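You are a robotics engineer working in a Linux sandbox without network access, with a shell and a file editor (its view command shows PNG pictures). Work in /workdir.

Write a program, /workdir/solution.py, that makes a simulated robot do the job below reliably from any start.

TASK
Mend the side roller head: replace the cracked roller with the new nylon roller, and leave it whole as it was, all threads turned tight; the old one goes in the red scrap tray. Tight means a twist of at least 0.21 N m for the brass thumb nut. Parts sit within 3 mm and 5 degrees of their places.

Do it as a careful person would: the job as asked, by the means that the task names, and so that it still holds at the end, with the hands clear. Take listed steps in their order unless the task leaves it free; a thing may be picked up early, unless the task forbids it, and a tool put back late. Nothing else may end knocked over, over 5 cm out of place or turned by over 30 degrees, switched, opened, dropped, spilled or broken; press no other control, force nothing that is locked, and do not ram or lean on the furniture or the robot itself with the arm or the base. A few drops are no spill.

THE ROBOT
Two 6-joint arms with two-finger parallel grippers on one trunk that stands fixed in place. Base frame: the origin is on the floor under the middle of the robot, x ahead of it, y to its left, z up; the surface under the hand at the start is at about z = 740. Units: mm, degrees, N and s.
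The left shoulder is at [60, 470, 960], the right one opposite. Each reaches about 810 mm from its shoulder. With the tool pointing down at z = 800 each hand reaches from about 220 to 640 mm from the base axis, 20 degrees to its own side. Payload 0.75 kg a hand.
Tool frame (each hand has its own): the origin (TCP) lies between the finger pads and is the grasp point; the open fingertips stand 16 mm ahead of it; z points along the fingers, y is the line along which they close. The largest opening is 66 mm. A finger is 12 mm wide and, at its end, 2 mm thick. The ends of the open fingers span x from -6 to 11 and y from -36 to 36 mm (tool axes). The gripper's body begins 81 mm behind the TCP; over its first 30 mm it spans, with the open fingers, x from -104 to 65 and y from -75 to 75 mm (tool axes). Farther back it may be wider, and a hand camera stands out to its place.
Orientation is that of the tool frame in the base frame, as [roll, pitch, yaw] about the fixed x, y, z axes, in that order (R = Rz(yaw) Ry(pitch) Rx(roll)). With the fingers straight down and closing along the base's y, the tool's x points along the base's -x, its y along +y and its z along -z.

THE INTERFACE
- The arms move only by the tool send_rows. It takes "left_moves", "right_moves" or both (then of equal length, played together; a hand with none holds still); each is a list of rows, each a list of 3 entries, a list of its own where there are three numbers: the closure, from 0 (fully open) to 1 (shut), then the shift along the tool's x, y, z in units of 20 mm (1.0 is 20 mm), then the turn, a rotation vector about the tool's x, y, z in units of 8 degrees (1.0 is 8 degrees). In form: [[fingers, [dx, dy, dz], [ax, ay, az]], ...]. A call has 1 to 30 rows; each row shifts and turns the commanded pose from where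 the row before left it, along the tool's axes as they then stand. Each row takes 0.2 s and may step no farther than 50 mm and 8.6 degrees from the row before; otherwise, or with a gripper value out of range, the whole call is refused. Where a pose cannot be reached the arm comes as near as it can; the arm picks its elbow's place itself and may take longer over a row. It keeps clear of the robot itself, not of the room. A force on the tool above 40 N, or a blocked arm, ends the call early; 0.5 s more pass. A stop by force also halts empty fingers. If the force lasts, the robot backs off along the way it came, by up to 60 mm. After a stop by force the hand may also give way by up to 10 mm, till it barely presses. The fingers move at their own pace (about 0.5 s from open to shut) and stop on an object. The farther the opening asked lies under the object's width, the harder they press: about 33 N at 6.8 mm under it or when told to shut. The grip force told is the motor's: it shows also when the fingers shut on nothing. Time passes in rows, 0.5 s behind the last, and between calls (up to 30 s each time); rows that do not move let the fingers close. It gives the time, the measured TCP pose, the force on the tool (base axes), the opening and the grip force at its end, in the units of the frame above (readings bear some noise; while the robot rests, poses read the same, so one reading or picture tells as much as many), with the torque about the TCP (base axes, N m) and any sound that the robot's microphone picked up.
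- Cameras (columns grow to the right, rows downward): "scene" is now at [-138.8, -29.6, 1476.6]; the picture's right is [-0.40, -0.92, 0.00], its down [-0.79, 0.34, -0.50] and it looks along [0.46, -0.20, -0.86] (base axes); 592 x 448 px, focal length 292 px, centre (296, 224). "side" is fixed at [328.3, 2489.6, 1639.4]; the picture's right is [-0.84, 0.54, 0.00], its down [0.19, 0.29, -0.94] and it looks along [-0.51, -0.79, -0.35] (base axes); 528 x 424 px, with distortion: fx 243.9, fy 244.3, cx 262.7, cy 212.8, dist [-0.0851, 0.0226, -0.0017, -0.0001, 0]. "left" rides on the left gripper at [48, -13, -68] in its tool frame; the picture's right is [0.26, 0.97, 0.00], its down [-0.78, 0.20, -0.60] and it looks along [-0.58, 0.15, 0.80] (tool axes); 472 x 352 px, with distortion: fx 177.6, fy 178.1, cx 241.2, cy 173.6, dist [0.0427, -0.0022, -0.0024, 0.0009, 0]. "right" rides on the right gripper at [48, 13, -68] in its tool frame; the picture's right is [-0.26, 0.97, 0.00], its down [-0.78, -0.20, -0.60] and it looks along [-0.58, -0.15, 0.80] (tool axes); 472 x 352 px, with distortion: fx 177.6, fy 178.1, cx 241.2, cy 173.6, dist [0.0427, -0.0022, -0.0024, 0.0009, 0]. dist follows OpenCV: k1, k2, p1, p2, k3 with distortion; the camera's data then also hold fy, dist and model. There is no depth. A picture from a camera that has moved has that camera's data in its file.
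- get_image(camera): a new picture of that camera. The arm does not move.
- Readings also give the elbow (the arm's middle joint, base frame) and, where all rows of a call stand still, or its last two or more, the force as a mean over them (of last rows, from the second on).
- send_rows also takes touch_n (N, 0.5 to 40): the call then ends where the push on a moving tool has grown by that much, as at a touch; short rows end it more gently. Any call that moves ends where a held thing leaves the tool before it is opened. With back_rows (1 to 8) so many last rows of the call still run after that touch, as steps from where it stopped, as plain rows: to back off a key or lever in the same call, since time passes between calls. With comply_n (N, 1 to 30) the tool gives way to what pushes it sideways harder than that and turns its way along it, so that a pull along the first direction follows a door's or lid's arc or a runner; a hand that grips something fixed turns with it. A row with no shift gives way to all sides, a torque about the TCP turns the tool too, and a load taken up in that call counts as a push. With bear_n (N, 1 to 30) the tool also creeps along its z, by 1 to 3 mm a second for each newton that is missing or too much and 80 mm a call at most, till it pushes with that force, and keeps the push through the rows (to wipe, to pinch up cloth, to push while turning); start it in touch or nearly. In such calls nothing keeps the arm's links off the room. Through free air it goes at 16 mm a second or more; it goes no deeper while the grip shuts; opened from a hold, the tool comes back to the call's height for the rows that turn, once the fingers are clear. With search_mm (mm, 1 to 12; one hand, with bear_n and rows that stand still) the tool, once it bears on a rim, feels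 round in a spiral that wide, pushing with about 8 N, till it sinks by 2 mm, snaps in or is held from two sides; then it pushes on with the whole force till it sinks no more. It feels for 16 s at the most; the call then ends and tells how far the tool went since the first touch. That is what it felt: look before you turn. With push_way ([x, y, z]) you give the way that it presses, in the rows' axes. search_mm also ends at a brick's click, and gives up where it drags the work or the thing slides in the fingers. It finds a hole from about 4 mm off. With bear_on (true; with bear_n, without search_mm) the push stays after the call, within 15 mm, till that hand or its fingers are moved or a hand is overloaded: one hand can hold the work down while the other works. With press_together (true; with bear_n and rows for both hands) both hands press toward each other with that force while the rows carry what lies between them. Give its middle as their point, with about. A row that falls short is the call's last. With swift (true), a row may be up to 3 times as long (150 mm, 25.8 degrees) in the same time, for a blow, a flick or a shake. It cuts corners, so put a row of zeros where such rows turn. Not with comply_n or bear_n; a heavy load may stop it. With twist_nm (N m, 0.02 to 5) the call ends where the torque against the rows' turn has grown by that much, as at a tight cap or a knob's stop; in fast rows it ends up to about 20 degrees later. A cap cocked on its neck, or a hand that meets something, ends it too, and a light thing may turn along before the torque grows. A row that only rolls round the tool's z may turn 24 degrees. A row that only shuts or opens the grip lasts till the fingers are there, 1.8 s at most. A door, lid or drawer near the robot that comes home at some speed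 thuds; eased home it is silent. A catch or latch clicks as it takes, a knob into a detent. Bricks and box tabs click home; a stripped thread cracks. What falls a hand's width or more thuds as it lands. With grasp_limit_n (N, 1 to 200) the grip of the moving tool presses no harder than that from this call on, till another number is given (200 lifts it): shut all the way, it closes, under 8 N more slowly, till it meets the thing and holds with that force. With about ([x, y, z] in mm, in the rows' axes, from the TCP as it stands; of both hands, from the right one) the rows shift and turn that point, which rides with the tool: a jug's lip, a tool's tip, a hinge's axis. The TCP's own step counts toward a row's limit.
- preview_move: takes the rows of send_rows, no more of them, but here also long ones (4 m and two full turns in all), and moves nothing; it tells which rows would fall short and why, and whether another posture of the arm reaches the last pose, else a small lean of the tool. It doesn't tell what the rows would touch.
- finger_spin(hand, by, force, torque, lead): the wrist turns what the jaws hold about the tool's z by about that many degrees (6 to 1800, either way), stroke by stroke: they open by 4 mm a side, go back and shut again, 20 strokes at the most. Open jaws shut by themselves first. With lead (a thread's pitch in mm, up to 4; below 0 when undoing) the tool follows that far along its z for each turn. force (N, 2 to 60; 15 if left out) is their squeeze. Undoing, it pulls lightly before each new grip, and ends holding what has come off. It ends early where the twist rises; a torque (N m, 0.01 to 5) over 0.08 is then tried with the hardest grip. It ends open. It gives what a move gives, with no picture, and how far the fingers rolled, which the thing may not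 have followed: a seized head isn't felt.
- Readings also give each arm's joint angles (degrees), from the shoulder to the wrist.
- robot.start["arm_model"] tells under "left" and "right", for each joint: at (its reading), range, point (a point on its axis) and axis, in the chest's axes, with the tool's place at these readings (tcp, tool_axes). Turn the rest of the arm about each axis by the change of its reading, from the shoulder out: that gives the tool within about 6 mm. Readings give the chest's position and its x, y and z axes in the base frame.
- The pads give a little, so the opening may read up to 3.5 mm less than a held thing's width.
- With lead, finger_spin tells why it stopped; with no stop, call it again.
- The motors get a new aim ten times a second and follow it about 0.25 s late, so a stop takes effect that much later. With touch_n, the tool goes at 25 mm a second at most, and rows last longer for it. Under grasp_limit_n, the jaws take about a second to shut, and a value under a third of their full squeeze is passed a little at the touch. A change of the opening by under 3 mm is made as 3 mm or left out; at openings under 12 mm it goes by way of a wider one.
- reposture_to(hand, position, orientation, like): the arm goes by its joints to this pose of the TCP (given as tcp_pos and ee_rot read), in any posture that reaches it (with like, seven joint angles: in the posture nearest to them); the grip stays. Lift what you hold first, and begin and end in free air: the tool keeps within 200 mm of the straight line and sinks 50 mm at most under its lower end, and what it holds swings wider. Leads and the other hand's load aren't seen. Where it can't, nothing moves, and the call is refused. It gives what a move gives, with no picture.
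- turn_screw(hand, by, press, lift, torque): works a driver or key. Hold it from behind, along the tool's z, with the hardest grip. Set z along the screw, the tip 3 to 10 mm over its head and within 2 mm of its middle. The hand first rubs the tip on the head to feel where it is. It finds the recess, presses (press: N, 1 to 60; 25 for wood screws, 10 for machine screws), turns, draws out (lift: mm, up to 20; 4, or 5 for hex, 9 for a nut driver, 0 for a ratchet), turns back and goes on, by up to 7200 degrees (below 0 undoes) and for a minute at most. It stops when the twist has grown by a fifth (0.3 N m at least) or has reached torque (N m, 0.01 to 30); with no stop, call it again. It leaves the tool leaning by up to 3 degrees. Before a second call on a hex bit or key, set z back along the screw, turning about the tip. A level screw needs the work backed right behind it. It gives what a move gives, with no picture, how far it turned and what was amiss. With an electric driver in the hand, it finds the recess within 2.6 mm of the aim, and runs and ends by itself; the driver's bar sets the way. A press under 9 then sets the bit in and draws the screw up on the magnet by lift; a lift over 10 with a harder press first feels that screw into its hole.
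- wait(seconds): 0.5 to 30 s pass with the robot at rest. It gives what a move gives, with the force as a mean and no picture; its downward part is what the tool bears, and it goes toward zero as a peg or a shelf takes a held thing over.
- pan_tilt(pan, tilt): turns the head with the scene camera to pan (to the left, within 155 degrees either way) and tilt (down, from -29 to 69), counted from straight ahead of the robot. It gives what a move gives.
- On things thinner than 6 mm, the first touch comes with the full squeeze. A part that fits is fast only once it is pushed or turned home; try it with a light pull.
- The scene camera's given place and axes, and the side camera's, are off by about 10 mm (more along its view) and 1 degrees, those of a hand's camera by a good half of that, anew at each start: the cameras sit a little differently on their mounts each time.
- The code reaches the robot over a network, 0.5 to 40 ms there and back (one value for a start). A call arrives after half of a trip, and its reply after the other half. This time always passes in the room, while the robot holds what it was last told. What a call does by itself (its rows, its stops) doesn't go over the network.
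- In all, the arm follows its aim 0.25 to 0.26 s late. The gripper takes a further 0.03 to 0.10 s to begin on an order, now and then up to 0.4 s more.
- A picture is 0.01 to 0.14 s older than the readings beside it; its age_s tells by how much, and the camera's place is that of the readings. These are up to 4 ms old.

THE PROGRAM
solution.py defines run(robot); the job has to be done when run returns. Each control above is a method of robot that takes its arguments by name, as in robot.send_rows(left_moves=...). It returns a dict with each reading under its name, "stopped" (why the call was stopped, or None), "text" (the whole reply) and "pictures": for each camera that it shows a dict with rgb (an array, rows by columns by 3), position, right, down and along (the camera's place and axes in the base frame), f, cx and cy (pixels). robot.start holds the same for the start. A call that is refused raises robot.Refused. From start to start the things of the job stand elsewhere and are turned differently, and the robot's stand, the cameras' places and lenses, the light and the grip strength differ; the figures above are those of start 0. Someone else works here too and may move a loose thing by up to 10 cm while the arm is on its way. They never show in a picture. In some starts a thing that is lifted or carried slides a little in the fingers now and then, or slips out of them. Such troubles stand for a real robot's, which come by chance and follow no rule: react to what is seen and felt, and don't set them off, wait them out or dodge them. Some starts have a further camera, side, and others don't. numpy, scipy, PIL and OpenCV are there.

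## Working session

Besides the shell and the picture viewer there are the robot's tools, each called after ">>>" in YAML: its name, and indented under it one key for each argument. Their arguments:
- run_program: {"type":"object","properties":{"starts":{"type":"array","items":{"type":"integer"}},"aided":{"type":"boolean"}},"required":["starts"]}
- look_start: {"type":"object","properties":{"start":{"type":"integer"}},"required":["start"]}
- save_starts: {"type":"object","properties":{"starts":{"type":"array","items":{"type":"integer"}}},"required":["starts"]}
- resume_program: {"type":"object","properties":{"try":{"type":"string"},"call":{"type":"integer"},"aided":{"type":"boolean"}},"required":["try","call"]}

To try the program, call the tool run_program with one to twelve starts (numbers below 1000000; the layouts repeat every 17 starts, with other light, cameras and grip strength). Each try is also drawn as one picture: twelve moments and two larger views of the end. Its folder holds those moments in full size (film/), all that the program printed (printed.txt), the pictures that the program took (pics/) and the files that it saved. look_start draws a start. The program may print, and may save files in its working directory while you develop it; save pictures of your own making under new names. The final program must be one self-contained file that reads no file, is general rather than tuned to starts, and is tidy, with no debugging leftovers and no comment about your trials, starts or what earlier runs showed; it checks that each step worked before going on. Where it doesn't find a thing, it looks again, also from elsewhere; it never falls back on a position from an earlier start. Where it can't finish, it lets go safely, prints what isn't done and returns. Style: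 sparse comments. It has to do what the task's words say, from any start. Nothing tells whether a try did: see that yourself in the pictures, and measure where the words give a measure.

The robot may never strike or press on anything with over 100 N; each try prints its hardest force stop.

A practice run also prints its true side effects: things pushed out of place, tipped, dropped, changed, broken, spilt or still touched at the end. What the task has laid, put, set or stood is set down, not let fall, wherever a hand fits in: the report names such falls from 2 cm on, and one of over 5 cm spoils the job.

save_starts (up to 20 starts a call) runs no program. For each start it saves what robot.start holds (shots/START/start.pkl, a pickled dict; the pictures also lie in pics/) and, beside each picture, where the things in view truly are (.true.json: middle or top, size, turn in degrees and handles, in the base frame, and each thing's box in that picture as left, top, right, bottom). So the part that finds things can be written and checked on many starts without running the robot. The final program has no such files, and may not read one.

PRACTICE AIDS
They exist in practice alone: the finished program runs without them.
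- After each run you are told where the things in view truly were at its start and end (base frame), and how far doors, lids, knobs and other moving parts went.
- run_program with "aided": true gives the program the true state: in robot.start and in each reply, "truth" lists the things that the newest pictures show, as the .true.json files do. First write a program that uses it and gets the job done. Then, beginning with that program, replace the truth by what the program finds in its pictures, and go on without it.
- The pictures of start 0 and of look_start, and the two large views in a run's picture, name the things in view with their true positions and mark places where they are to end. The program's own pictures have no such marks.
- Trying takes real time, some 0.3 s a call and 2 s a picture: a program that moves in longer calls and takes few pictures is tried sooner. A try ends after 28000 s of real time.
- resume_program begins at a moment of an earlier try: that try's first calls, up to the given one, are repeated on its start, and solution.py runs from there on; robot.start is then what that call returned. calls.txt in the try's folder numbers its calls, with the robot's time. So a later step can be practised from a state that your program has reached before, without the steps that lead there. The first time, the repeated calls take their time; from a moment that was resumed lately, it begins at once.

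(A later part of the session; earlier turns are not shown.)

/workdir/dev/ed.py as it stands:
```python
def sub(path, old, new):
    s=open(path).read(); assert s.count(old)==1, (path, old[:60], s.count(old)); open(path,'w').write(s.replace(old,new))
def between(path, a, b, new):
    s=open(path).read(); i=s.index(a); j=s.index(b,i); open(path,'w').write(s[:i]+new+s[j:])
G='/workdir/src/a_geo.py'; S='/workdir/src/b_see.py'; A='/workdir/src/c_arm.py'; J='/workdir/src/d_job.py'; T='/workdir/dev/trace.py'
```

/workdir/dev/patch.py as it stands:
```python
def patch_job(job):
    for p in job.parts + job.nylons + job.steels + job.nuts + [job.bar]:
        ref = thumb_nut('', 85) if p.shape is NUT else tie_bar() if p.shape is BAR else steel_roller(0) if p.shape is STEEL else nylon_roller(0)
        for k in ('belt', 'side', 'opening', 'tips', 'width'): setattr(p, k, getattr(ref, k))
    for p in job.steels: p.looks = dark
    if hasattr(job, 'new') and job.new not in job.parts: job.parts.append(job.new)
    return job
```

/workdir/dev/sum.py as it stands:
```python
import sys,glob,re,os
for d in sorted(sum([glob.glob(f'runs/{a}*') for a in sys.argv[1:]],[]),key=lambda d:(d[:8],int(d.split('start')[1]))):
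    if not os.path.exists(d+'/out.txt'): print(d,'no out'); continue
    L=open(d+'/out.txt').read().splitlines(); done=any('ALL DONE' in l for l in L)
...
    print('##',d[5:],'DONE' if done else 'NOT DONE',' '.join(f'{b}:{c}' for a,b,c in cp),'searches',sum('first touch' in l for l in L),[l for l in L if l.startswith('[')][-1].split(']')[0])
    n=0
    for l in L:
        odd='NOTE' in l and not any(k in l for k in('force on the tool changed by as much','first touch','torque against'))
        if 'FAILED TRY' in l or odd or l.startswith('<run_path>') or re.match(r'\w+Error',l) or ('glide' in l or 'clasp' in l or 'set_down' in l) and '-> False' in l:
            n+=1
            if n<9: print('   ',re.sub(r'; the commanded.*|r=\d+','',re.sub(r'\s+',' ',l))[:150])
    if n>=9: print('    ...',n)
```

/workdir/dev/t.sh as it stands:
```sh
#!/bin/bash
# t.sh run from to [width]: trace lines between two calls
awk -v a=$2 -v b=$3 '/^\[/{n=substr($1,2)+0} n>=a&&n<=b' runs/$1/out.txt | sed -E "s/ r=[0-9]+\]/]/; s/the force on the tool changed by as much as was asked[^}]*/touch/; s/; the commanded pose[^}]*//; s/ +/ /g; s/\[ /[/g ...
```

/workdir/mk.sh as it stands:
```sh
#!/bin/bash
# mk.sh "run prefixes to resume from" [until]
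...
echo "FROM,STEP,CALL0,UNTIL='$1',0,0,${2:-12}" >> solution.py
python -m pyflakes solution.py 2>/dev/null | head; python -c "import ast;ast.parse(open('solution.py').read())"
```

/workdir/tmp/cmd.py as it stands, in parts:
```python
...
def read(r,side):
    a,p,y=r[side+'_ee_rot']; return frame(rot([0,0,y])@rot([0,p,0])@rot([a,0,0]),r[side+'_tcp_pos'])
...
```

```bash
cd /workdir; python dev/sum.py 033; dev/t.sh 026_start10 70 80 200 | tail -12; echo; dev/t.sh 033_start10 0 45 190 | grep -v -E "checkpoint" | head -40
```

```text
[70 t=113] stroke L left thumb nut 160 -160 -> False tcp[-0.2 84.9 132.9] w28.4 F[2.4, -3.6, 6.4] tw-0.03
[71 t=117] swing_open L left thumb nut 160 -> None tcp[-1. 85.7 128.7] w42.3 F[1.6, -0.4, 0.5] tw-0.02
[72 t=121] stroke L left thumb nut 160 -160 -> False tcp[-0. 85.4 131.1] w28.3 F[3.1, -2.8, 6.5] tw-0.05
[74 t=126] swing_open L left thumb nut 160 -> None tcp[0.1 84. 133.] w42.3 F[2.2, -1.8, 1.4] tw0.02
[75 t=128] stroke L left thumb nut 160 0 -> False tcp[-1.8 87.2 132.] w29.0 F[-2.4, 2.9, 3.6] tw0.03
[76 t=129] NOTE {'stopped in row 2 (left hand)': "touch} 
[78 t=133] swing_open L left thumb nut 160 -> None tcp[-1.5 87. 132.5] w42.0 F[2.1, -1.8, 0.4] tw0.01
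[79 t=136] NOTE {'stopped in row 9 (left hand)': 'the held thing left the tool} 

Traceback (most recent call last):
 File "solution.py", line 1600, in wrap
 body(ROBOT)
 ~~~~^^^^^^^
 File "solution.py", line 1734, in body
 if 'stroke' not in next(l for l in out.splitlines() if l.startswith(f'[{n} ') and 'RAISED' in l) :
 ~~~~^^^^^^^^^^^^^^^^^^^^^^^^^^^^^^^^^^^^^^^^^^^^^^^^^^^^^^^^^^^^^^^^^^^^^^^^^
StopIterationTraceback (most recent call last):
  File "/workdir/dev/sum.py", line 5, in <module>
    cp=[re.search(r't=(\d+).*checkpoint (\S+) call (\d+)',l).groups() for l in L if 'checkpoint' in l]
        ^^^^^^^^^^^^^^^^^^^^^^^^^^^^^^^^^^^^^^^^^^^^^^^^^^^^^^^^^^^
AttributeError: 'NoneType' object has no attribute 'groups'
```

```bash
cd /workdir && python - <<'EOF'
exec(open('/workdir/dev/ed.py').read())
sub(T,"""next(l for l in out.splitlines() if l.startswith(f'[{n} ') and 'RAISED' in l) :""","""next((l for l in out.splitlines() if l.startswith(f'[{n} ') and 'RAISED' in l),'stroke'):""")
sub('/workdir/dev/sum.py',"if 'checkpoint' in l]","if '== checkpoint' in l]")
EOF
./mk.sh 026 4
```

```text
(no output)
```

>>> resume_program:
  try: "026_start10"
  call: 79
  aided: true

```text
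start 10: the program ran to its end; ended at 286 s after 85 calls; force stops 0; side effects: none; picture: runs/034_start10/film.png
truly, at the start (base frame, mm): nylon roller middle [450.0, 15.0, 784.0], turned -90.0 degrees; steel roller middle [450.0, 15.0, 818.0], turned -90.0 degrees; nylon roller middle [303.0, 232.0, 760.0], turned 49.0 degrees; steel roller middle [450.0, -70.0, 818.0], turned -90.0 degrees; nylon roller middle [450.0, -155.0, 784.0], turned -90.0 degrees; steel roller middle [450.0, -155.0, 818.0], turned -90.0 degrees; tie bar middle [450.0, -70.0, 839.0], turned -90.0 degrees; brass thumb nut middle [450.0, 15.0, 853.0], turned -90.0 degrees; brass thumb nut middle [450.0, -155.0, 853.0], turned -90.0 degrees; cracked roller middle [450.0, -70.0, 784.0], turned -90.0 degrees; former scrap top [465.0, -345.0, 744.0], turned -90.0 degrees; hose spigot middle [433.0, 336.0, 765.0], turned -90.0 degrees; black thumb nut middle [510.0, 336.0, 756.0], turned 90.0 degrees; red scrap tray middle [465.0, -345.0, 755.0], turned -90.0 degrees; drain plug middle [443.0, 408.0, 765.0], turned -90.0 degrees; vent cap middle [573.0, 336.0, 757.0], turned 90.0 degrees
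truly, at the end (base frame, mm): nylon roller middle [450.0, 15.0, 784.0], turned -90.0 degrees; steel roller middle [450.0, 15.0, 818.0], turned -90.0 degrees; nylon roller middle [311.0, 70.0, 760.0], turned 14.0 degrees; steel roller middle [450.0, -70.0, 818.0], turned -90.0 degrees; nylon roller middle [450.0, -155.0, 784.0], turned -90.0 degrees; steel roller middle [450.0, -155.0, 818.0], turned -90.0 degrees; tie bar middle [450.0, -70.0, 839.0], turned -90.0 degrees; brass thumb nut middle [342.0, 167.0, 748.0], turned 147.0 degrees; brass thumb nut middle [324.0, -189.0, 748.0], turned -163.0 degrees; cracked roller middle [450.0, -70.0, 784.0], turned -90.0 degrees; former scrap top [465.0, -345.0, 744.0], turned -90.0 degrees; red scrap tray middle [465.0, -345.0, 755.0], turned -90.0 degrees; hose spigot middle [433.0, 336.0, 765.0], turned -90.0 degrees; drain plug middle [443.0, 408.0, 765.0], turned -90.0 degrees; black thumb nut middle [510.0, 336.0, 756.0], turned 90.0 degrees; black thumb nut middle [510.0, 408.0, 756.0], turned 90.0 degrees
```

```bash
cd /workdir; python dev/sum.py 034; dev/t.sh 034_start10 0 45 190 | grep -v -E "checkpoint" | head -40
```

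```text
## 034_start10 NOT DONE 2_79:79 2_98:98 3:127 4:164 searches 0 [85 t=286 r=103
    [0 t=136 ] FAILED TRY: resumed
    [19 t=158 ] NOTE {'stopped in row 14 (left hand)': 'the held thing left the tool
    [19 t=158 ] FAILED TRY: a part has slipped out of the left hand
[0 t=136] resuming at a slip 026_start10 2 79 left thumb nut tcp[-18.7 67. 142.] w18.1 F[-1.2, 0.3, -0.7] tw0.02
[0 t=136] ===== take off the left thumb nut
[0 t=136] FAILED TRY: resumed
[4 t=140] free_hand -> None
[6 t=142] observe L -> view head q0.65 n1100 x[0.6 0.4 1. -0.1 -0.1 0.]
[6 t=142] height_on_post L view left thumb nut -> 7.78 part q0.83 n99 x[0. 0.1 -4.2 0.2 0.2 -0.] | part q0.81 n99 x[0.2 0. 1.6 0.2 0.2 -0.] | part q0.46 n99 x[-0.1 0.1 -3. -0.1 0. -0.]
[9 t=145] observe L -> view head q0.77 n708 x[-0.5 0.6 -0.2 -0.1 0.1 -0.]
[11 t=147] observe L -> view head q0.78 n615 x[0.3 -0.2 0.1 -0.1 0. 0.]
[16 t=151] glide [-0.6 85.7 134.] -> True tcp[-0.2 86.8 133.7] w49.0 F[1.3, -2.5, 1.1] tw0.01
[16 t=151] reach_for L left thumb nut [-0.6 85.7 134.] -> None tcp[-0.2 86.8 133.7] w49.0 F[1.3, -2.5, 1.1] tw0.01
[18 t=154] swing_open L left thumb nut 160 -> None tcp[-0.3 87.2 131.4] w42.0 F[-5.0, 5.5, -0.9] tw-0.00
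[19 t=158] NOTE {'stopped in row 14 (left hand)': 'the held thing left the tool} 
[19 t=158] stroke L left thumb nut 160 -160 RAISED Failed a part has slipped out of the left hand
[19 t=158] unscrew L left thumb nut RAISED Failed a part has slipped out of the left hand
[19 t=158] FAILED TRY: a part has slipped out of the left hand
[23 t=162] free_hand -> None
[25 t=167] observe L -> view head q0.72 n1124 x[0.1 0.1 0.7 -0.1 -0. -0.]
[25 t=167] height_on_post L view left thumb nut -> 7.50 part q0.82 n99 x[0.2 0.1 1.5 0.2 0.3 0.] | part q0.81 n99 x[0.1 0.2 -4.3 0.2 0.2 0.] | part q0.40 n99 x[0. 0.2 -3. -0.1 0. -0.]
[28 t=170] observe L -> view head q0.75 n712 x[-0.1 0.4 0.5 -0. 0.1 -0.]
[30 t=172] observe L -> view head q0.80 n608 x[0.1 -0.2 0.1 -0.1 0. 0.]
[35 t=176] glide [-0.6 85.7 134.] -> True tcp[-1.6 85.8 128.5] w49.0 F[4.1, -3.2, 0.8] tw0.03
[35 t=176] reach_for L left thumb nut [-0.6 85.7 134.] -> None tcp[-1.6 85.8 128.5] w49.0 F[4.1, -3.2, 0.8] tw0.03
[36 t=178] swing_open L left thumb nut 160 -> None tcp[-1.4 85.8 131.6] w42.0 F[-1.9, 0.8, 0.2] tw-0.00
[37 t=182] stroke L left thumb nut 160 -160 -> False tcp[-1. 85.5 131.8] w28.8 F[4.0, -3.5, 6.7] tw0.05
[38 t=186] swing_open L left thumb nut 160 -> None tcp[-1. 86.2 128.6] w41.9 F[3.1, -3.2, 0.0] tw0.02
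[39 t=188] stroke L left thumb nut 160 0 -> False tcp[-1.4 86.1 132.1] w28.1 F[-0.9, 2.4, -1.0] tw-0.00
[42 t=191] observe L -> view head q0.76 n662 x[-0.3 0.4 -0.4 0.1 0.1 0.] | part q0.66 n61 x[0.4 -0.2 3.8 -0.1 6.7 0.] | part q0.29 n62 x[-0. -0.1 0.3 -0.1 0.3 0.]
[42 t=191] draw_off L left thumb nut -> None tcp[-1.3 85. 156.8] w28.1 load[-0.3 84.1 140.5] tilt[-5.1 -4.6] F[-5.7, 5.6, -1.2] tw0.03
[42 t=191] unscrew L left thumb nut -> None tcp[-1.3 85. 156.8] w28.1 load[-0.3 84.1 140.5] tilt[-5.1 -4.6] F[-5.7, 5.6, -1.2] tw0.03
[44 t=194] observe L -> view part q0.97 n61 x[-0. -0.2 0. 0.2 -0.3 -0.] | head q0.79 n179 x[0.2 0.3 -0.3 0. 0. 0.]
```

```bash
cd /workdir && ./mk.sh ""
```

```text
(no output)
```

>>> run_program:
  starts: [1,2,3,5,7,10,12,14,16,19,21,22]
  aided: true

```text
start 1: the program ran to its end; ended at 837 s after 430 calls; force stops 0; side effects: none; picture: runs/035_start1/film.png
truly, at the start (base frame, mm): nylon roller middle [450.0, 15.0, 784.0], turned -90.0 degrees; steel roller middle [450.0, 15.0, 818.0], turned -90.0 degrees; nylon roller middle [576.0, 161.0, 760.0], turned 5.0 degrees; nylon roller middle [450.0, -155.0, 784.0], turned -90.0 degrees; steel roller middle [450.0, -155.0, 818.0], turned -90.0 degrees; tie bar middle [450.0, -70.0, 839.0], turned -90.0 degrees; brass thumb nut middle [450.0, 15.0, 853.0], turned -90.0 degrees; brass thumb nut middle [450.0, -155.0, 853.0], turned -90.0 degrees; cracked roller middle [450.0, -70.0, 784.0], turned -90.0 degrees; former scrap top [465.0, -345.0, 744.0], turned -90.0 degrees; hose spigot middle [433.0, 336.0, 765.0], turned -90.0 degrees; red scrap tray middle [465.0, -345.0, 755.0], turned -90.0 degrees
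truly, at the end (base frame, mm): nylon roller middle [450.0, 15.0, 784.0], turned -90.0 degrees; steel roller middle [450.0, 15.0, 818.0], turned -90.0 degrees; nylon roller middle [450.0, -70.0, 784.0], turned -116.0 degrees; steel roller middle [450.0, -70.0, 818.0], turned -89.0 degrees; nylon roller middle [450.0, -155.0, 784.0], turned -90.0 degrees; steel roller middle [450.0, -155.0, 818.0], turned -90.0 degrees; tie bar middle [451.0, -69.0, 839.0], turned -90.0 degrees; brass thumb nut middle [450.0, 15.0, 853.0], turned 175.0 degrees; brass thumb nut middle [450.0, -155.0, 853.0], turned 168.0 degrees; cracked roller middle [467.0, -346.0, 764.0], turned -119.0 degrees; former scrap top [465.0, -345.0, 744.0], turned -90.0 degrees; hose spigot middle [433.0, 336.0, 765.0], turned -90.0 degrees; red scrap tray middle [465.0, -345.0, 755.0], turned -90.0 degrees

start 2: the program ran to its end; ended at 1015 s after 516 calls; force stops 0; side effects: none; picture: runs/035_start2/film.png
truly, at the start (base frame, mm): nylon roller middle [500.0, -35.0, 784.0], turned -90.0 degrees; steel roller middle [500.0, -35.0, 818.0], turned -90.0 degrees; nylon roller middle [403.0, 45.0, 760.0], turned -115.0 degrees; steel roller middle [500.0, -120.0, 818.0], turned -90.0 degrees; nylon roller middle [500.0, -205.0, 784.0], turned -90.0 degrees; steel roller middle [500.0, -205.0, 818.0], turned -90.0 degrees; tie bar middle [500.0, -120.0, 839.0], turned -90.0 degrees; brass thumb nut middle [500.0, -35.0, 853.0], turned -90.0 degrees; cracked roller middle [500.0, -120.0, 784.0], turned -90.0 degrees; former scrap top [515.0, -395.0, 744.0], turned -90.0 degrees; red scrap tray middle [515.0, -395.0, 755.0], turned -90.0 degrees
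truly, at the end (base frame, mm): nylon roller middle [500.0, -35.0, 784.0], turned -90.0 degrees; steel roller middle [500.0, -35.0, 818.0], turned -90.0 degrees; nylon roller middle [500.0, -120.0, 784.0], turned -130.0 degrees; steel roller middle [500.0, -120.0, 818.0], turned -70.0 degrees; nylon roller middle [500.0, -205.0, 784.0], turned -90.0 degrees; steel roller middle [500.0, -205.0, 818.0], turned -90.0 degrees; tie bar middle [501.0, -119.0, 839.0], turned -90.0 degrees; brass thumb nut middle [500.0, -35.0, 853.0], turned 147.0 degrees; brass thumb nut middle [500.0, -205.0, 853.0], turned -32.0 degrees; cracked roller middle [515.0, -396.0, 764.0], turned -124.0 degrees; former scrap top [515.0, -395.0, 744.0], turned -90.0 degrees; red scrap tray middle [515.0, -395.0, 755.0], turned -90.0 degrees

start 3: the program ran to its end; ended at 591 s after 229 calls; force stops 0; side effects: none; picture: runs/035_start3/film.png
truly, at the start (base frame, mm): nylon roller middle [450.0, 15.0, 784.0], turned -90.0 degrees; steel roller middle [450.0, 15.0, 818.0], turned -90.0 degrees; nylon roller middle [286.0, 33.0, 760.0], turned 145.0 degrees; steel roller middle [450.0, -70.0, 818.0], turned -90.0 degrees; nylon roller middle [450.0, -155.0, 784.0], turned -90.0 degrees; steel roller middle [450.0, -155.0, 818.0], turned -90.0 degrees; tie bar middle [450.0, -70.0, 839.0], turned -90.0 degrees; brass thumb nut middle [450.0, 15.0, 853.0], turned -90.0 degrees; brass thumb nut middle [450.0, -155.0, 853.0], turned -90.0 degrees; cracked roller middle [450.0, -70.0, 784.0], turned -90.0 degrees; former scrap top [465.0, -345.0, 744.0], turned -90.0 degrees; red scrap tray middle [465.0, -345.0, 755.0], turned -90.0 degrees; hose spigot middle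 [433.0, 336.0, 765.0], turned -90.0 degrees; black thumb nut middle [510.0, 336.0, 756.0], turned 90.0 degrees; drain plug middle [443.0, 408.0, 765.0], turned -90.0 degrees
truly, at the end (base frame, mm): nylon roller middle [450.0, 15.0, 784.0], turned -90.0 degrees; steel roller middle [450.0, 15.0, 818.0], turned -90.0 degrees; nylon roller middle [286.0, 33.0, 760.0], turned 145.0 degrees; steel roller middle [447.0, -69.0, 841.0], turned -89.0 degrees; nylon roller middle [450.0, -155.0, 784.0], turned -90.0 degrees; steel roller middle [450.0, -155.0, 818.0], turned -90.0 degrees; tie bar middle [339.0, -371.0, 746.0], turned -90.0 degrees; brass thumb nut middle [342.0, 126.0, 748.0], turned -159.0 degrees; cracked roller middle [450.0, -70.0, 784.0], turned -90.0 degrees; former scrap top [465.0, -345.0, 744.0], turned -90.0 degrees; hose spigot middle [433.0, 336.0, 765.0], turned -90.0 degrees; drain plug middle [443.0, 408.0, 765.0], turned -90.0 degrees; red scrap tray middle [465.0, -345.0, 755.0], turned -90.0 degrees; roller leaflet middle [802.0, -140.0, 873.0], turned -84.0 degrees; black thumb nut middle [510.0, 336.0, 756.0], turned 90.0 degrees; black thumb nut middle [510.0, 408.0, 756.0], turned 90.0 degrees
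          ~~~~~~~~~~~~~^^^^^^
  File "solution.py", line 1642, in g
    try: r=f(self,*a,**k)
           ~^^^^^^^^^^^^^
  File "solution.py", line 1136, in any_grip
    raise Failed(f'the {part.name} lies where no hand can take it')
<run_path>.Failed: the steel roller lies where no hand can take it

start 5: the program ran to its end; ended at 709 s after 397 calls; force stops 0; side effects: none; picture: runs/035_start5/film.png
truly, at the start (base frame, mm): nylon roller middle [450.0, -85.0, 784.0], turned -90.0 degrees; steel roller middle [450.0, -85.0, 818.0], turned -90.0 degrees; nylon roller middle [338.0, 68.0, 760.0], turned -166.0 degrees; steel roller middle [450.0, -170.0, 818.0], turned -90.0 degrees; nylon roller middle [450.0, -255.0, 784.0], turned -90.0 degrees; steel roller middle [450.0, -255.0, 818.0], turned -90.0 degrees; tie bar middle [450.0, -170.0, 839.0], turned -90.0 degrees; brass thumb nut middle [450.0, -85.0, 853.0], turned -90.0 degrees; brass thumb nut middle [450.0, -255.0, 853.0], turned -90.0 degrees; cracked roller middle [450.0, -170.0, 784.0], turned -90.0 degrees; former scrap top [465.0, -445.0, 744.0], turned -90.0 degrees; red scrap tray middle [465.0, -445.0, 755.0], turned -90.0 degrees; hose spigot middle [433.0, 236.0, 765.0], turned -90.0 degrees; drain plug middle [443.0, 308.0, 765.0], turned -90.0 degrees
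truly, at the end (base frame, mm): nylon roller middle [450.0, -85.0, 784.0], turned -90.0 degrees; steel roller middle [450.0, -85.0, 818.0], turned -90.0 degrees; nylon roller middle [450.0, -170.0, 784.0], turned 171.0 degrees; steel roller middle [450.0, -170.0, 818.0], turned -72.0 degrees; nylon roller middle [450.0, -255.0, 784.0], turned -90.0 degrees; steel roller middle [450.0, -255.0, 818.0], turned -90.0 degrees; tie bar middle [450.0, -169.0, 839.0], turned -90.0 degrees; brass thumb nut middle [450.0, -85.0, 853.0], turned 114.0 degrees; brass thumb nut middle [450.0, -255.0, 853.0], turned 157.0 degrees; cracked roller middle [467.0, -446.0, 764.0], turned -131.0 degrees; former scrap top [465.0, -445.0, 744.0], turned -90.0 degrees; red scrap tray middle [465.0, -445.0, 755.0], turned -90.0 degrees; filter lid middle [590.0, 540.0, 803.0], turned -90.0 degrees

start 7: the program ran to its end; ended at 1010 s after 480 calls; force stops 0; side effects: none; picture: runs/035_start7/film.png
truly, at the start (base frame, mm): nylon roller middle [500.0, 15.0, 784.0], turned -90.0 degrees; steel roller middle [500.0, 15.0, 818.0], turned -90.0 degrees; nylon roller middle [378.0, 53.0, 760.0], turned 25.0 degrees; steel roller middle [500.0, -70.0, 818.0], turned -90.0 degrees; nylon roller middle [500.0, -155.0, 784.0], turned -90.0 degrees; steel roller middle [500.0, -155.0, 818.0], turned -90.0 degrees; tie bar middle [500.0, -70.0, 839.0], turned -90.0 degrees; brass thumb nut middle [500.0, 15.0, 853.0], turned -90.0 degrees; brass thumb nut middle [500.0, -155.0, 853.0], turned -90.0 degrees; cracked roller middle [500.0, -70.0, 784.0], turned -90.0 degrees; former scrap top [515.0, -345.0, 744.0], turned -90.0 degrees
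truly, at the end (base frame, mm): nylon roller middle [500.0, 15.0, 784.0], turned -90.0 degrees; steel roller middle [500.0, 15.0, 818.0], turned -90.0 degrees; nylon roller middle [500.0, -70.0, 784.0], turned 1.0 degrees; steel roller middle [500.0, -70.0, 818.0], turned -93.0 degrees; nylon roller middle [500.0, -155.0, 784.0], turned -90.0 degrees; steel roller middle [500.0, -155.0, 818.0], turned -90.0 degrees; tie bar middle [500.0, -70.0, 839.0], turned -90.0 degrees; brass thumb nut middle [500.0, 15.0, 853.0], turned 10.0 degrees; brass thumb nut middle [500.0, -155.0, 853.0], turned -142.0 degrees; cracked roller middle [517.0, -344.0, 764.0], turned -119.0 degrees; former scrap top [515.0, -345.0, 744.0], turned -90.0 degrees; red scrap tray middle [515.0, -345.0, 755.0], turned -90.0 degrees; black thumb nut middle [560.0, 336.0, 756.0], turned 90.0 degrees

start 10: the program ran to its end; ended at 752 s after 411 calls; force stops 0; side effects: none; picture: runs/035_start10/film.png
truly, at the start (base frame, mm): nylon roller middle [450.0, 15.0, 784.0], turned -90.0 degrees; steel roller middle [450.0, 15.0, 818.0], turned -90.0 degrees; nylon roller middle [303.0, 232.0, 760.0], turned 49.0 degrees; steel roller middle [450.0, -70.0, 818.0], turned -90.0 degrees; nylon roller middle [450.0, -155.0, 784.0], turned -90.0 degrees; steel roller middle [450.0, -155.0, 818.0], turned -90.0 degrees; tie bar middle [450.0, -70.0, 839.0], turned -90.0 degrees; brass thumb nut middle [450.0, 15.0, 853.0], turned -90.0 degrees; brass thumb nut middle [450.0, -155.0, 853.0], turned -90.0 degrees; cracked roller middle [450.0, -70.0, 784.0], turned -90.0 degrees; former scrap top [465.0, -345.0, 744.0], turned -90.0 degrees; hose spigot middle [433.0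, 336.0, 765.0], turned -90.0 degrees; black thumb nut middle [510.0, 336.0, 756.0], turned 90.0 degrees; red scrap tray middle [465.0, -345.0, 755.0], turned -90.0 degrees; drain plug middle [443.0, 408.0, 765.0], turned -90.0 degrees; vent cap middle [573.0, 336.0, 757.0], turned 90.0 degrees
truly, at the end (base frame, mm): nylon roller middle [450.0, 15.0, 784.0], turned -90.0 degrees; steel roller middle [450.0, 15.0, 818.0], turned -90.0 degrees; nylon roller middle [450.0, -70.0, 784.0], turned 15.0 degrees; steel roller middle [450.0, -70.0, 818.0], turned -64.0 degrees; nylon roller middle [450.0, -155.0, 784.0], turned -90.0 degrees; steel roller middle [450.0, -155.0, 818.0], turned -90.0 degrees; tie bar middle [451.0, -69.0, 839.0], turned -90.0 degrees; brass thumb nut middle [450.0, 15.0, 853.0], turned 19.0 degrees; brass thumb nut middle [450.0, -155.0, 853.0], turned -171.0 degrees; cracked roller middle [469.0, -344.0, 764.0], turned -119.0 degrees; former scrap top [465.0, -345.0, 744.0], turned -90.0 degrees; hose spigot middle [433.0, 336.0, 765.0], turned -90.0 degrees; drain plug middle [443.0, 408.0, 765.0], turned -90.0 degrees; red scrap tray middle [465.0, -345.0, 755.0], turned -90.0 degrees; black thumb nut middle [510.0, 336.0, 756.0], turned 90.0 degrees; black thumb nut middle [510.0, 408.0, 756.0], turned 90.0 degrees

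start 12: the program ran to its end; ended at 767 s after 417 calls; force stops 0; side effects: none; picture: runs/035_start12/film.png
truly, at the start (base frame, mm): nylon roller middle [450.0, 15.0, 784.0], turned -90.0 degrees; steel roller middle [450.0, 15.0, 818.0], turned -90.0 degrees; nylon roller middle [338.0, 94.0, 760.0], turned -35.0 degrees; steel roller middle [450.0, -70.0, 818.0], turned -90.0 degrees; nylon roller middle [450.0, -155.0, 784.0], turned -90.0 degrees; steel roller middle [450.0, -155.0, 818.0], turned -90.0 degrees; tie bar middle [450.0, -70.0, 839.0], turned -90.0 degrees; brass thumb nut middle [450.0, 15.0, 853.0], turned -90.0 degrees; brass thumb nut middle [450.0, -155.0, 853.0], turned -90.0 degrees; cracked roller middle [450.0, -70.0, 784.0], turned -90.0 degrees; former scrap top [465.0, -345.0, 744.0], turned -90.0 degrees; red scrap tray middle [465.0, -345.0, 755.0], turned -90.0 degrees; hose spigot middle [433.0, 336.0, 765.0], turned -90.0 degrees; black thumb nut middle [510.0, 336.0, 756.0], turned 90.0 degrees; roller leaflet middle [710.0, -37.0, 873.0], turned -71.0 degrees; vent cap middle [573.0, 336.0, 757.0], turned 90.0 degrees
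truly, at the end (base frame, mm): nylon roller middle [450.0, 15.0, 784.0], turned -90.0 degrees; steel roller middle [450.0, 15.0, 818.0], turned -90.0 degrees; nylon roller middle [450.0, -70.0, 784.0], turned -53.0 degrees; steel roller middle [450.0, -70.0, 818.0], turned -62.0 degrees; nylon roller middle [450.0, -155.0, 784.0], turned -90.0 degrees; steel roller middle [450.0, -155.0, 818.0], turned -90.0 degrees; tie bar middle [451.0, -69.0, 839.0], turned -90.0 degrees; brass thumb nut middle [450.0, 15.0, 853.0], turned 73.0 degrees; brass thumb nut middle [450.0, -155.0, 853.0], turned 172.0 degrees; cracked roller middle [465.0, -344.0, 764.0], turned -119.0 degrees; former scrap top [465.0, -345.0, 744.0], turned -90.0 degrees; hose spigot middle [433.0, 336.0, 765.0], turned -90.0 degrees; drain plug middle [443.0, 408.0, 765.0], turned -90.0 degrees; red scrap tray middle [465.0, -345.0, 755.0], turned -90.0 degrees; black thumb nut middle [510.0, 336.0, 756.0], turned 90.0 degrees; black thumb nut middle [510.0, 408.0, 756.0], turned 90.0 degrees

start 14: the program ran to its end; ended at 1048 s after 517 calls; force stops 0; side effects: none; picture: runs/035_start14/film.png
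truly, at the start (base frame, mm): nylon roller middle [450.0, 15.0, 784.0], turned -90.0 degrees; steel roller middle [450.0, 15.0, 818.0], turned -90.0 degrees; nylon roller middle [333.0, 153.0, 760.0], turned -20.0 degrees; steel roller middle [450.0, -70.0, 818.0], turned -90.0 degrees; nylon roller middle [450.0, -155.0, 784.0], turned -90.0 degrees; steel roller middle [450.0, -155.0, 818.0], turned -90.0 degrees; tie bar middle [450.0, -70.0, 839.0], turned -90.0 degrees; brass thumb nut middle [450.0, 15.0, 853.0], turned -90.0 degrees; brass thumb nut middle [450.0, -155.0, 853.0], turned -90.0 degrees; cracked roller middle [450.0, -70.0, 784.0], turned -90.0 degrees; former scrap top [465.0, -345.0, 744.0], turned -90.0 degrees; red scrap tray middle [465.0, -345.0, 755.0], turned -90.0 degrees; roller leaflet middle [724.0, -206.0, 873.0], turned -105.0 degrees; hose spigot middle [433.0, 336.0, 765.0], turned -90.0 degrees; black thumb nut middle [510.0, 336.0, 756.0], turned 90.0 degrees
truly, at the end (base frame, mm): nylon roller middle [450.0, 15.0, 784.0], turned -90.0 degrees; steel roller middle [450.0, 15.0, 818.0], turned -90.0 degrees; nylon roller middle [450.0, -70.0, 784.0], turned -71.0 degrees; steel roller middle [450.0, -70.0, 818.0], turned -59.0 degrees; nylon roller middle [450.0, -155.0, 784.0], turned -90.0 degrees; steel roller middle [450.0, -155.0, 818.0], turned -90.0 degrees; tie bar middle [451.0, -69.0, 839.0], turned -90.0 degrees; brass thumb nut middle [450.0, 15.0, 853.0], turned 49.0 degrees; brass thumb nut middle [450.0, -155.0, 853.0], turned 137.0 degrees; cracked roller middle [468.0, -344.0, 764.0], turned -118.0 degrees; former scrap top [465.0, -345.0, 744.0], turned -90.0 degrees; hose spigot middle [433.0,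 336.0, 765.0], turned -90.0 degrees; red scrap tray middle [465.0, -345.0, 755.0], turned -90.0 degrees

start 16: the program ran to its end; ended at 986 s after 466 calls; force stops 0; side effects: none; picture: runs/035_start16/film.png
truly, at the start (base frame, mm): nylon roller middle [500.0, 15.0, 784.0], turned -90.0 degrees; steel roller middle [500.0, 15.0, 818.0], turned -90.0 degrees; nylon roller middle [541.0, 160.0, 760.0], turned 70.0 degrees; nylon roller middle [500.0, -155.0, 784.0], turned -90.0 degrees; steel roller middle [500.0, -155.0, 818.0], turned -90.0 degrees; tie bar middle [500.0, -70.0, 839.0], turned -90.0 degrees; brass thumb nut middle [500.0, 15.0, 853.0], turned -90.0 degrees; brass thumb nut middle [500.0, -155.0, 853.0], turned -90.0 degrees; cracked roller middle [500.0, -70.0, 784.0], turned -90.0 degrees; former scrap top [515.0, -345.0, 744.0], turned -90.0 degrees; hose spigot middle [483.0, 336.0, 765.0], turned -90.0 degrees; red scrap tray middle [515.0, -345.0, 755.0], turned -90.0 degrees; roller leaflet middle [719.0, 5.0, 873.0], turned -92.0 degrees; drain plug middle [492.0, 408.0, 765.0], turned -90.0 degrees
truly, at the end (base frame, mm): nylon roller middle [500.0, 15.0, 784.0], turned -90.0 degrees; steel roller middle [500.0, 15.0, 818.0], turned -90.0 degrees; nylon roller middle [500.0, -70.0, 784.0], turned 1.0 degrees; steel roller middle [500.0, -70.0, 818.0], turned -92.0 degrees; nylon roller middle [500.0, -155.0, 784.0], turned -90.0 degrees; steel roller middle [500.0, -155.0, 818.0], turned -90.0 degrees; tie bar middle [500.0, -70.0, 839.0], turned -90.0 degrees; brass thumb nut middle [500.0, 15.0, 853.0], turned 24.0 degrees; brass thumb nut middle [500.0, -155.0, 853.0], turned -165.0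 degrees; cracked roller middle [516.0, -344.0, 764.0], turned -118.0 degrees; former scrap top [515.0, -345.0, 744.0], turned -90.0 degrees; red scrap tray middle [515.0, -345.0, 755.0], turned -90.0 degrees

start 19: the program ran to its end; ended at 962 s after 459 calls; force stops 0; side effects: none; picture: runs/035_start19/film.png
truly, at the start (base frame, mm): nylon roller middle [500.0, -35.0, 784.0], turned -90.0 degrees; nylon roller middle [403.0, 45.0, 760.0], turned -115.0 degrees; nylon roller middle [500.0, -205.0, 784.0], turned -90.0 degrees; steel roller middle [500.0, -205.0, 818.0], turned -90.0 degrees; tie bar middle [500.0, -120.0, 839.0], turned -90.0 degrees; brass thumb nut middle [500.0, -35.0, 853.0], turned -90.0 degrees; brass thumb nut middle [500.0, -205.0, 853.0], turned -90.0 degrees; former scrap top [515.0, -395.0, 744.0], turned -90.0 degrees; leaf basket middle [485.0, 825.0, 776.0], turned 90.0 degrees; filter lid middle [640.0, 590.0, 803.0], turned -90.0 degrees; coarse screen middle [615.0, 808.0, 784.0], turned -90.0 degrees; drain plug middle [492.0, 358.0, 765.0], turned -90.0 degrees; weir plate middle [615.0, 850.0, 784.0], turned -90.0 degrees; fine screen middle [615.0, 892.0, 784.0], turned -90.0 degrees; hose spigot middle [483.0, 286.0, 765.0], turned -90.0 degrees; float ball middle [623.0, 358.0, 769.0], turned 90.0 degrees
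truly, at the end (base frame, mm): nylon roller middle [500.0, -35.0, 784.0], turned -90.0 degrees; steel roller middle [500.0, -35.0, 818.0], turned -90.0 degrees; nylon roller middle [500.0, -120.0, 784.0], turned -132.0 degrees; steel roller middle [500.0, -120.0, 818.0], turned -95.0 degrees; nylon roller middle [500.0, -205.0, 784.0], turned -90.0 degrees; steel roller middle [500.0, -205.0, 818.0], turned -90.0 degrees; tie bar middle [501.0, -119.0, 839.0], turned -90.0 degrees; brass thumb nut middle [500.0, -35.0, 853.0], turned 108.0 degrees; brass thumb nut middle [500.0, -205.0, 853.0], turned 116.0 degrees; cracked roller middle [517.0, -394.0, 764.0], turned -123.0 degrees; former scrap top [515.0, -395.0, 744.0], turned -90.0 degrees; hose spigot middle [483.0, 286.0, 765.0], turned -90.0 degrees; red scrap tray middle [515.0, -395.0, 755.0], turned -90.0 degrees; float ball middle [623.0, 358.0, 769.0], turned 90.0 degrees; vent cap middle [623.0, 286.0, 757.0], turned 90.0 degrees

start 21: the program ran to its end; ended at 741 s after 421 calls; force stops 0; side effects: none; picture: runs/035_start21/film.png
truly, at the start (base frame, mm): nylon roller middle [450.0, 65.0, 784.0], turned -90.0 degrees; steel roller middle [450.0, 65.0, 818.0], turned -90.0 degrees; nylon roller middle [471.0, 291.0, 760.0], turned 99.0 degrees; steel roller middle [450.0, -20.0, 818.0], turned -90.0 degrees; nylon roller middle [450.0, -105.0, 784.0], turned -90.0 degrees; steel roller middle [450.0, -105.0, 818.0], turned -90.0 degrees; tie bar middle [450.0, -20.0, 839.0], turned -90.0 degrees; brass thumb nut middle [450.0, 65.0, 853.0], turned -90.0 degrees; brass thumb nut middle [450.0, -105.0, 853.0], turned -90.0 degrees; cracked roller middle [450.0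, -20.0, 784.0], turned -90.0 degrees; former scrap top [465.0, -295.0, 744.0], turned -90.0 degrees; hose spigot middle [433.0, 386.0, 765.0], turned -90.0 degrees; red scrap tray middle [465.0, -295.0, 755.0], turned -90.0 degrees; drain plug middle [442.0, 458.0, 765.0], turned -90.0 degrees; vent cap middle [573.0, 386.0, 757.0], turned 90.0 degrees
truly, at the end (base frame, mm): nylon roller middle [450.0, 65.0, 784.0], turned -90.0 degrees; steel roller middle [450.0, 65.0, 818.0], turned -90.0 degrees; nylon roller middle [450.0, -20.0, 784.0], turned 46.0 degrees; steel roller middle [450.0, -20.0, 818.0], turned -115.0 degrees; nylon roller middle [450.0, -105.0, 784.0], turned -90.0 degrees; steel roller middle [450.0, -105.0, 818.0], turned -90.0 degrees; tie bar middle [449.0, -20.0, 839.0], turned -90.0 degrees; brass thumb nut middle [450.0, 65.0, 853.0], turned 73.0 degrees; brass thumb nut middle [450.0, -105.0, 853.0], turned -98.0 degrees; cracked roller middle [469.0, -294.0, 764.0], turned -115.0 degrees; former scrap top [465.0, -295.0, 744.0], turned -90.0 degrees; red scrap tray middle [465.0, -295.0, 755.0], turned -90.0 degrees

start 22: the program ran to its end; ended at 819 s after 432 calls; force stops 0; side effects: none; picture: runs/035_start22/film.png
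truly, at the start (base frame, mm): nylon roller middle [450.0, -85.0, 784.0], turned -90.0 degrees; steel roller middle [450.0, -85.0, 818.0], turned -90.0 degrees; nylon roller middle [338.0, 68.0, 760.0], turned -166.0 degrees; steel roller middle [450.0, -170.0, 818.0], turned -90.0 degrees; nylon roller middle [450.0, -255.0, 784.0], turned -90.0 degrees; steel roller middle [450.0, -255.0, 818.0], turned -90.0 degrees; tie bar middle [450.0, -170.0, 839.0], turned -90.0 degrees; brass thumb nut middle [450.0, -85.0, 853.0], turned -90.0 degrees; brass thumb nut middle [450.0, -255.0, 853.0], turned -90.0 degrees; cracked roller middle [450.0, -170.0, 784.0], turned -90.0 degrees; former scrap top [465.0, -445.0, 744.0], turned -90.0 degrees; red scrap tray middle [465.0, -445.0, 755.0], turned -90.0 degrees; black thumb nut middle [510.0, 236.0, 756.0], turned 90.0 degrees
truly, at the end (base frame, mm): nylon roller middle [450.0, -85.0, 784.0], turned -90.0 degrees; steel roller middle [450.0, -85.0, 818.0], turned -90.0 degrees; nylon roller middle [450.0, -170.0, 784.0], turned 170.0 degrees; steel roller middle [450.0, -170.0, 818.0], turned 121.0 degrees; nylon roller middle [450.0, -255.0, 784.0], turned -90.0 degrees; steel roller middle [450.0, -255.0, 818.0], turned -90.0 degrees; tie bar middle [450.0, -169.0, 839.0], turned -90.0 degrees; brass thumb nut middle [450.0, -85.0, 853.0], turned -162.0 degrees; brass thumb nut middle [450.0, -255.0, 853.0], turned 62.0 degrees; cracked roller middle [466.0, -446.0, 764.0], turned -129.0 degrees; former scrap top [465.0, -445.0, 744.0], turned -90.0 degrees; red scrap tray middle [465.0, -445.0, 755.0], turned -90.0 degrees; float ball middle [573.0, 308.0, 769.0], turned 90.0 degrees; filter lid middle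 [590.0, 540.0, 803.0], turned -90.0 degrees
```

```bash
cd /workdir; python dev/sum.py 035
```

```text
## 035_start1 DONE 0:0 1:22 2:47 3:87 4:125 5:144 6:164 7:186 7_197:197 8:234 9:259 10:283 11:364 12:425 searches 2 [430 t=837 r=796
    [197 t=380 ] NOTE {'stopped in row 1 (right hand)': 'the held thing left the tool
    [197 t=380 ] FAILED TRY: a part has slipped out of the right hand
## 035_start2 DONE 0:0 1:27 2:34 3:109 3_139:139 3_157:157 4:192 5:213 6:233 7:255 8:286 9:310 10:335 11:401 12:511 searches 2 [516 t=1015 r=894
    [139 t=358 ] NOTE {'stopped in row 6 (right hand)': 'the held thing left the tool
    [139 t=358 ] FAILED TRY: a part has slipped out of the right hand
    [157 t=380 ] NOTE {'stopped in row 7 (right hand)': 'the held thing left the tool
    [157 t=380 ] FAILED TRY: a part has slipped out of the right hand
## 035_start3 NOT DONE 0:0 1:22 2:29 3:71 4:109 5:130 5_145:145 5_179:179 5_185:185 5_191:191 5_197:197 5_229:229 searches 0 [229 t=591 r=723
    [145 t=291 ] NOTE {'stopped in row 1 (right hand)': 'the held thing left the tool
    [145 t=291 ] FAILED TRY: a part has slipped out of the right hand
    [179 t=433 ] FAILED TRY: the steel roller lies where no hand can take it
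    [185 t=439 ] FAILED TRY: the steel roller lies where no hand can take it
    [191 t=446 ] FAILED TRY: the steel roller lies where no hand can take it
    [197 t=452 ] FAILED TRY: the steel roller lies where no hand can take it
    [229 t=591 ] FAILED TRY: the steel roller lies where no hand can take it
    <run_path>.Failed: the steel roller lies where no hand can take it
## 035_start5 DONE 0:0 1:22 2:29 3:66 4:103 5:123 6:144 7:165 8:190 9:215 9_233:233 10:263 11:328 12:392 searches 1 [397 t=709 r=629
    [233 t=418 ] NOTE {'stopped in row 4 (right hand)': 'the held thing left the tool
    [233 t=418 ] FAILED TRY: a part has slipped out of the right hand
## 035_start7 DONE 0:0 1:22 2:29 3:107 4:148 5:169 6:190 7:212 8:244 9:272 10:298 11:364 12:475 searches 1 [480 t=1010 r=964
## 035_start10 DONE 0:0 1:22 2:47 3:90 4:128 5:149 6:169 7:191 8:217 9:243 10:267 11:332 12:406 searches 1 [411 t=752 r=670
## 035_start12 DONE 0:0 1:22 2:29 2_60:60 2_87:87 3:93 4:130 5:150 6:170 7:192 8:217 9:241 10:264 11:332 12:412 searches 3 [417 t=767 r=679
    [60 t=146 ] NOTE {'stopped in row 7 (left hand)': 'the held thing left the tool
    [60 t=146 ] FAILED TRY: a part has slipped out of the left hand
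    [87 t=184 ] NOTE {'stopped in row 3 (left hand)': 'the held thing left the tool
    [87 t=184 ] FAILED TRY: a part has slipped out of the left hand
## 035_start14 DONE 0:0 1:22 2:47 2_58:58 3:139 4:177 5:209 6:229 7:251 8:276 9:305 10:331 11:395 11_407:407 12:512 searches 4 [517 t=1048 r=944
    [58 t=120 ] FAILED TRY: the left arm does not reach [ 1. 86. 142.]
    [189 t=433 ] clasp R tie bar -> False tcp[ -1.3 -1.9 105.2] w48.4 F[2.7, 2.5, -0.2] tw-0.02
    [407 t=794 ] NOTE {'heard': 'thud', 'stopped in row 9 (left hand)': 'the held thing left the tool
    [407 t=794 ] FAILED TRY: a part has slipped out of the left hand
## 035_start16 DONE 0:0 1:22 2:47 3:125 4:163 5:184 6:204 7:226 8:253 9:279 10:302 11:365 12:461 searches 2 [466 t=986 r=880
## 035_start19 DONE 0:0 1:22 2:29 3:107 4:145 5:165 6:184 7:206 8:234 9:259 10:285 11:350 12:454 searches 2 [459 t=962 r=848
## 035_start21 DONE 0:0 1:22 2:45 3:86 3_116:116 4:148 5:168 6:189 7:211 8:239 9:264 10:288 11:351 12:416 searches 1 [421 t=741 r=669
    [116 t=265 ] NOTE {'stopped in row 7 (right hand)': 'the held thing left the tool
    [116 t=265 ] FAILED TRY: a part has slipped out of the right hand
## 035_start22 DONE 0:0 1:22 2:29 3:66 3_97:97 4:140 5:160 6:181 7:202 8:234 9:274 10:300 11:364 12:427 searches 2 [432 t=819 r=784
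    [97 t=221 ] NOTE {'heard': 'thud', 'stopped in row 6 (right hand)': 'the held thing left the tool
    [97 t=221 ] FAILED TRY: a part has slipped out of the right hand
```

```bash
cd /workdir && ls && ls src dev && wc -l src/*.py && cat mk.sh && cp -r src tmp/src_035 && cp solution.py tmp/solution_dev_035.py
```

```text
dev
mk.sh
pics
runs
shots
solution.py
src
start0
tmp
dev:
base0.py
common.py
e1.py
e2.py
e3.py
e4.py
e5.py
e6.py
e7.py
e8.py
ed.py
geo.py
harness.py
patch.py
sheet.py
slips.py
st.sh
sum.py
t.sh
trace.py
vs.py
x1.py

src:
a_geo.py
b_see.py
c_arm.py
d_job.py
  222 src/a_geo.py
  242 src/b_see.py
  263 src/c_arm.py
  834 src/d_job.py
 1561 total
#!/bin/bash
# mk.sh "run prefixes to resume from" [until]
cd /workdir; cat src/*.py dev/harness.py dev/patch.py dev/trace.py > solution.py
echo "FROM,STEP,CALL0,UNTIL='$1',0,0,${2:-12}" >> solution.py
python -m pyflakes solution.py 2>/dev/null | head; python -c "import ast;ast.parse(open('solution.py').read())"
```

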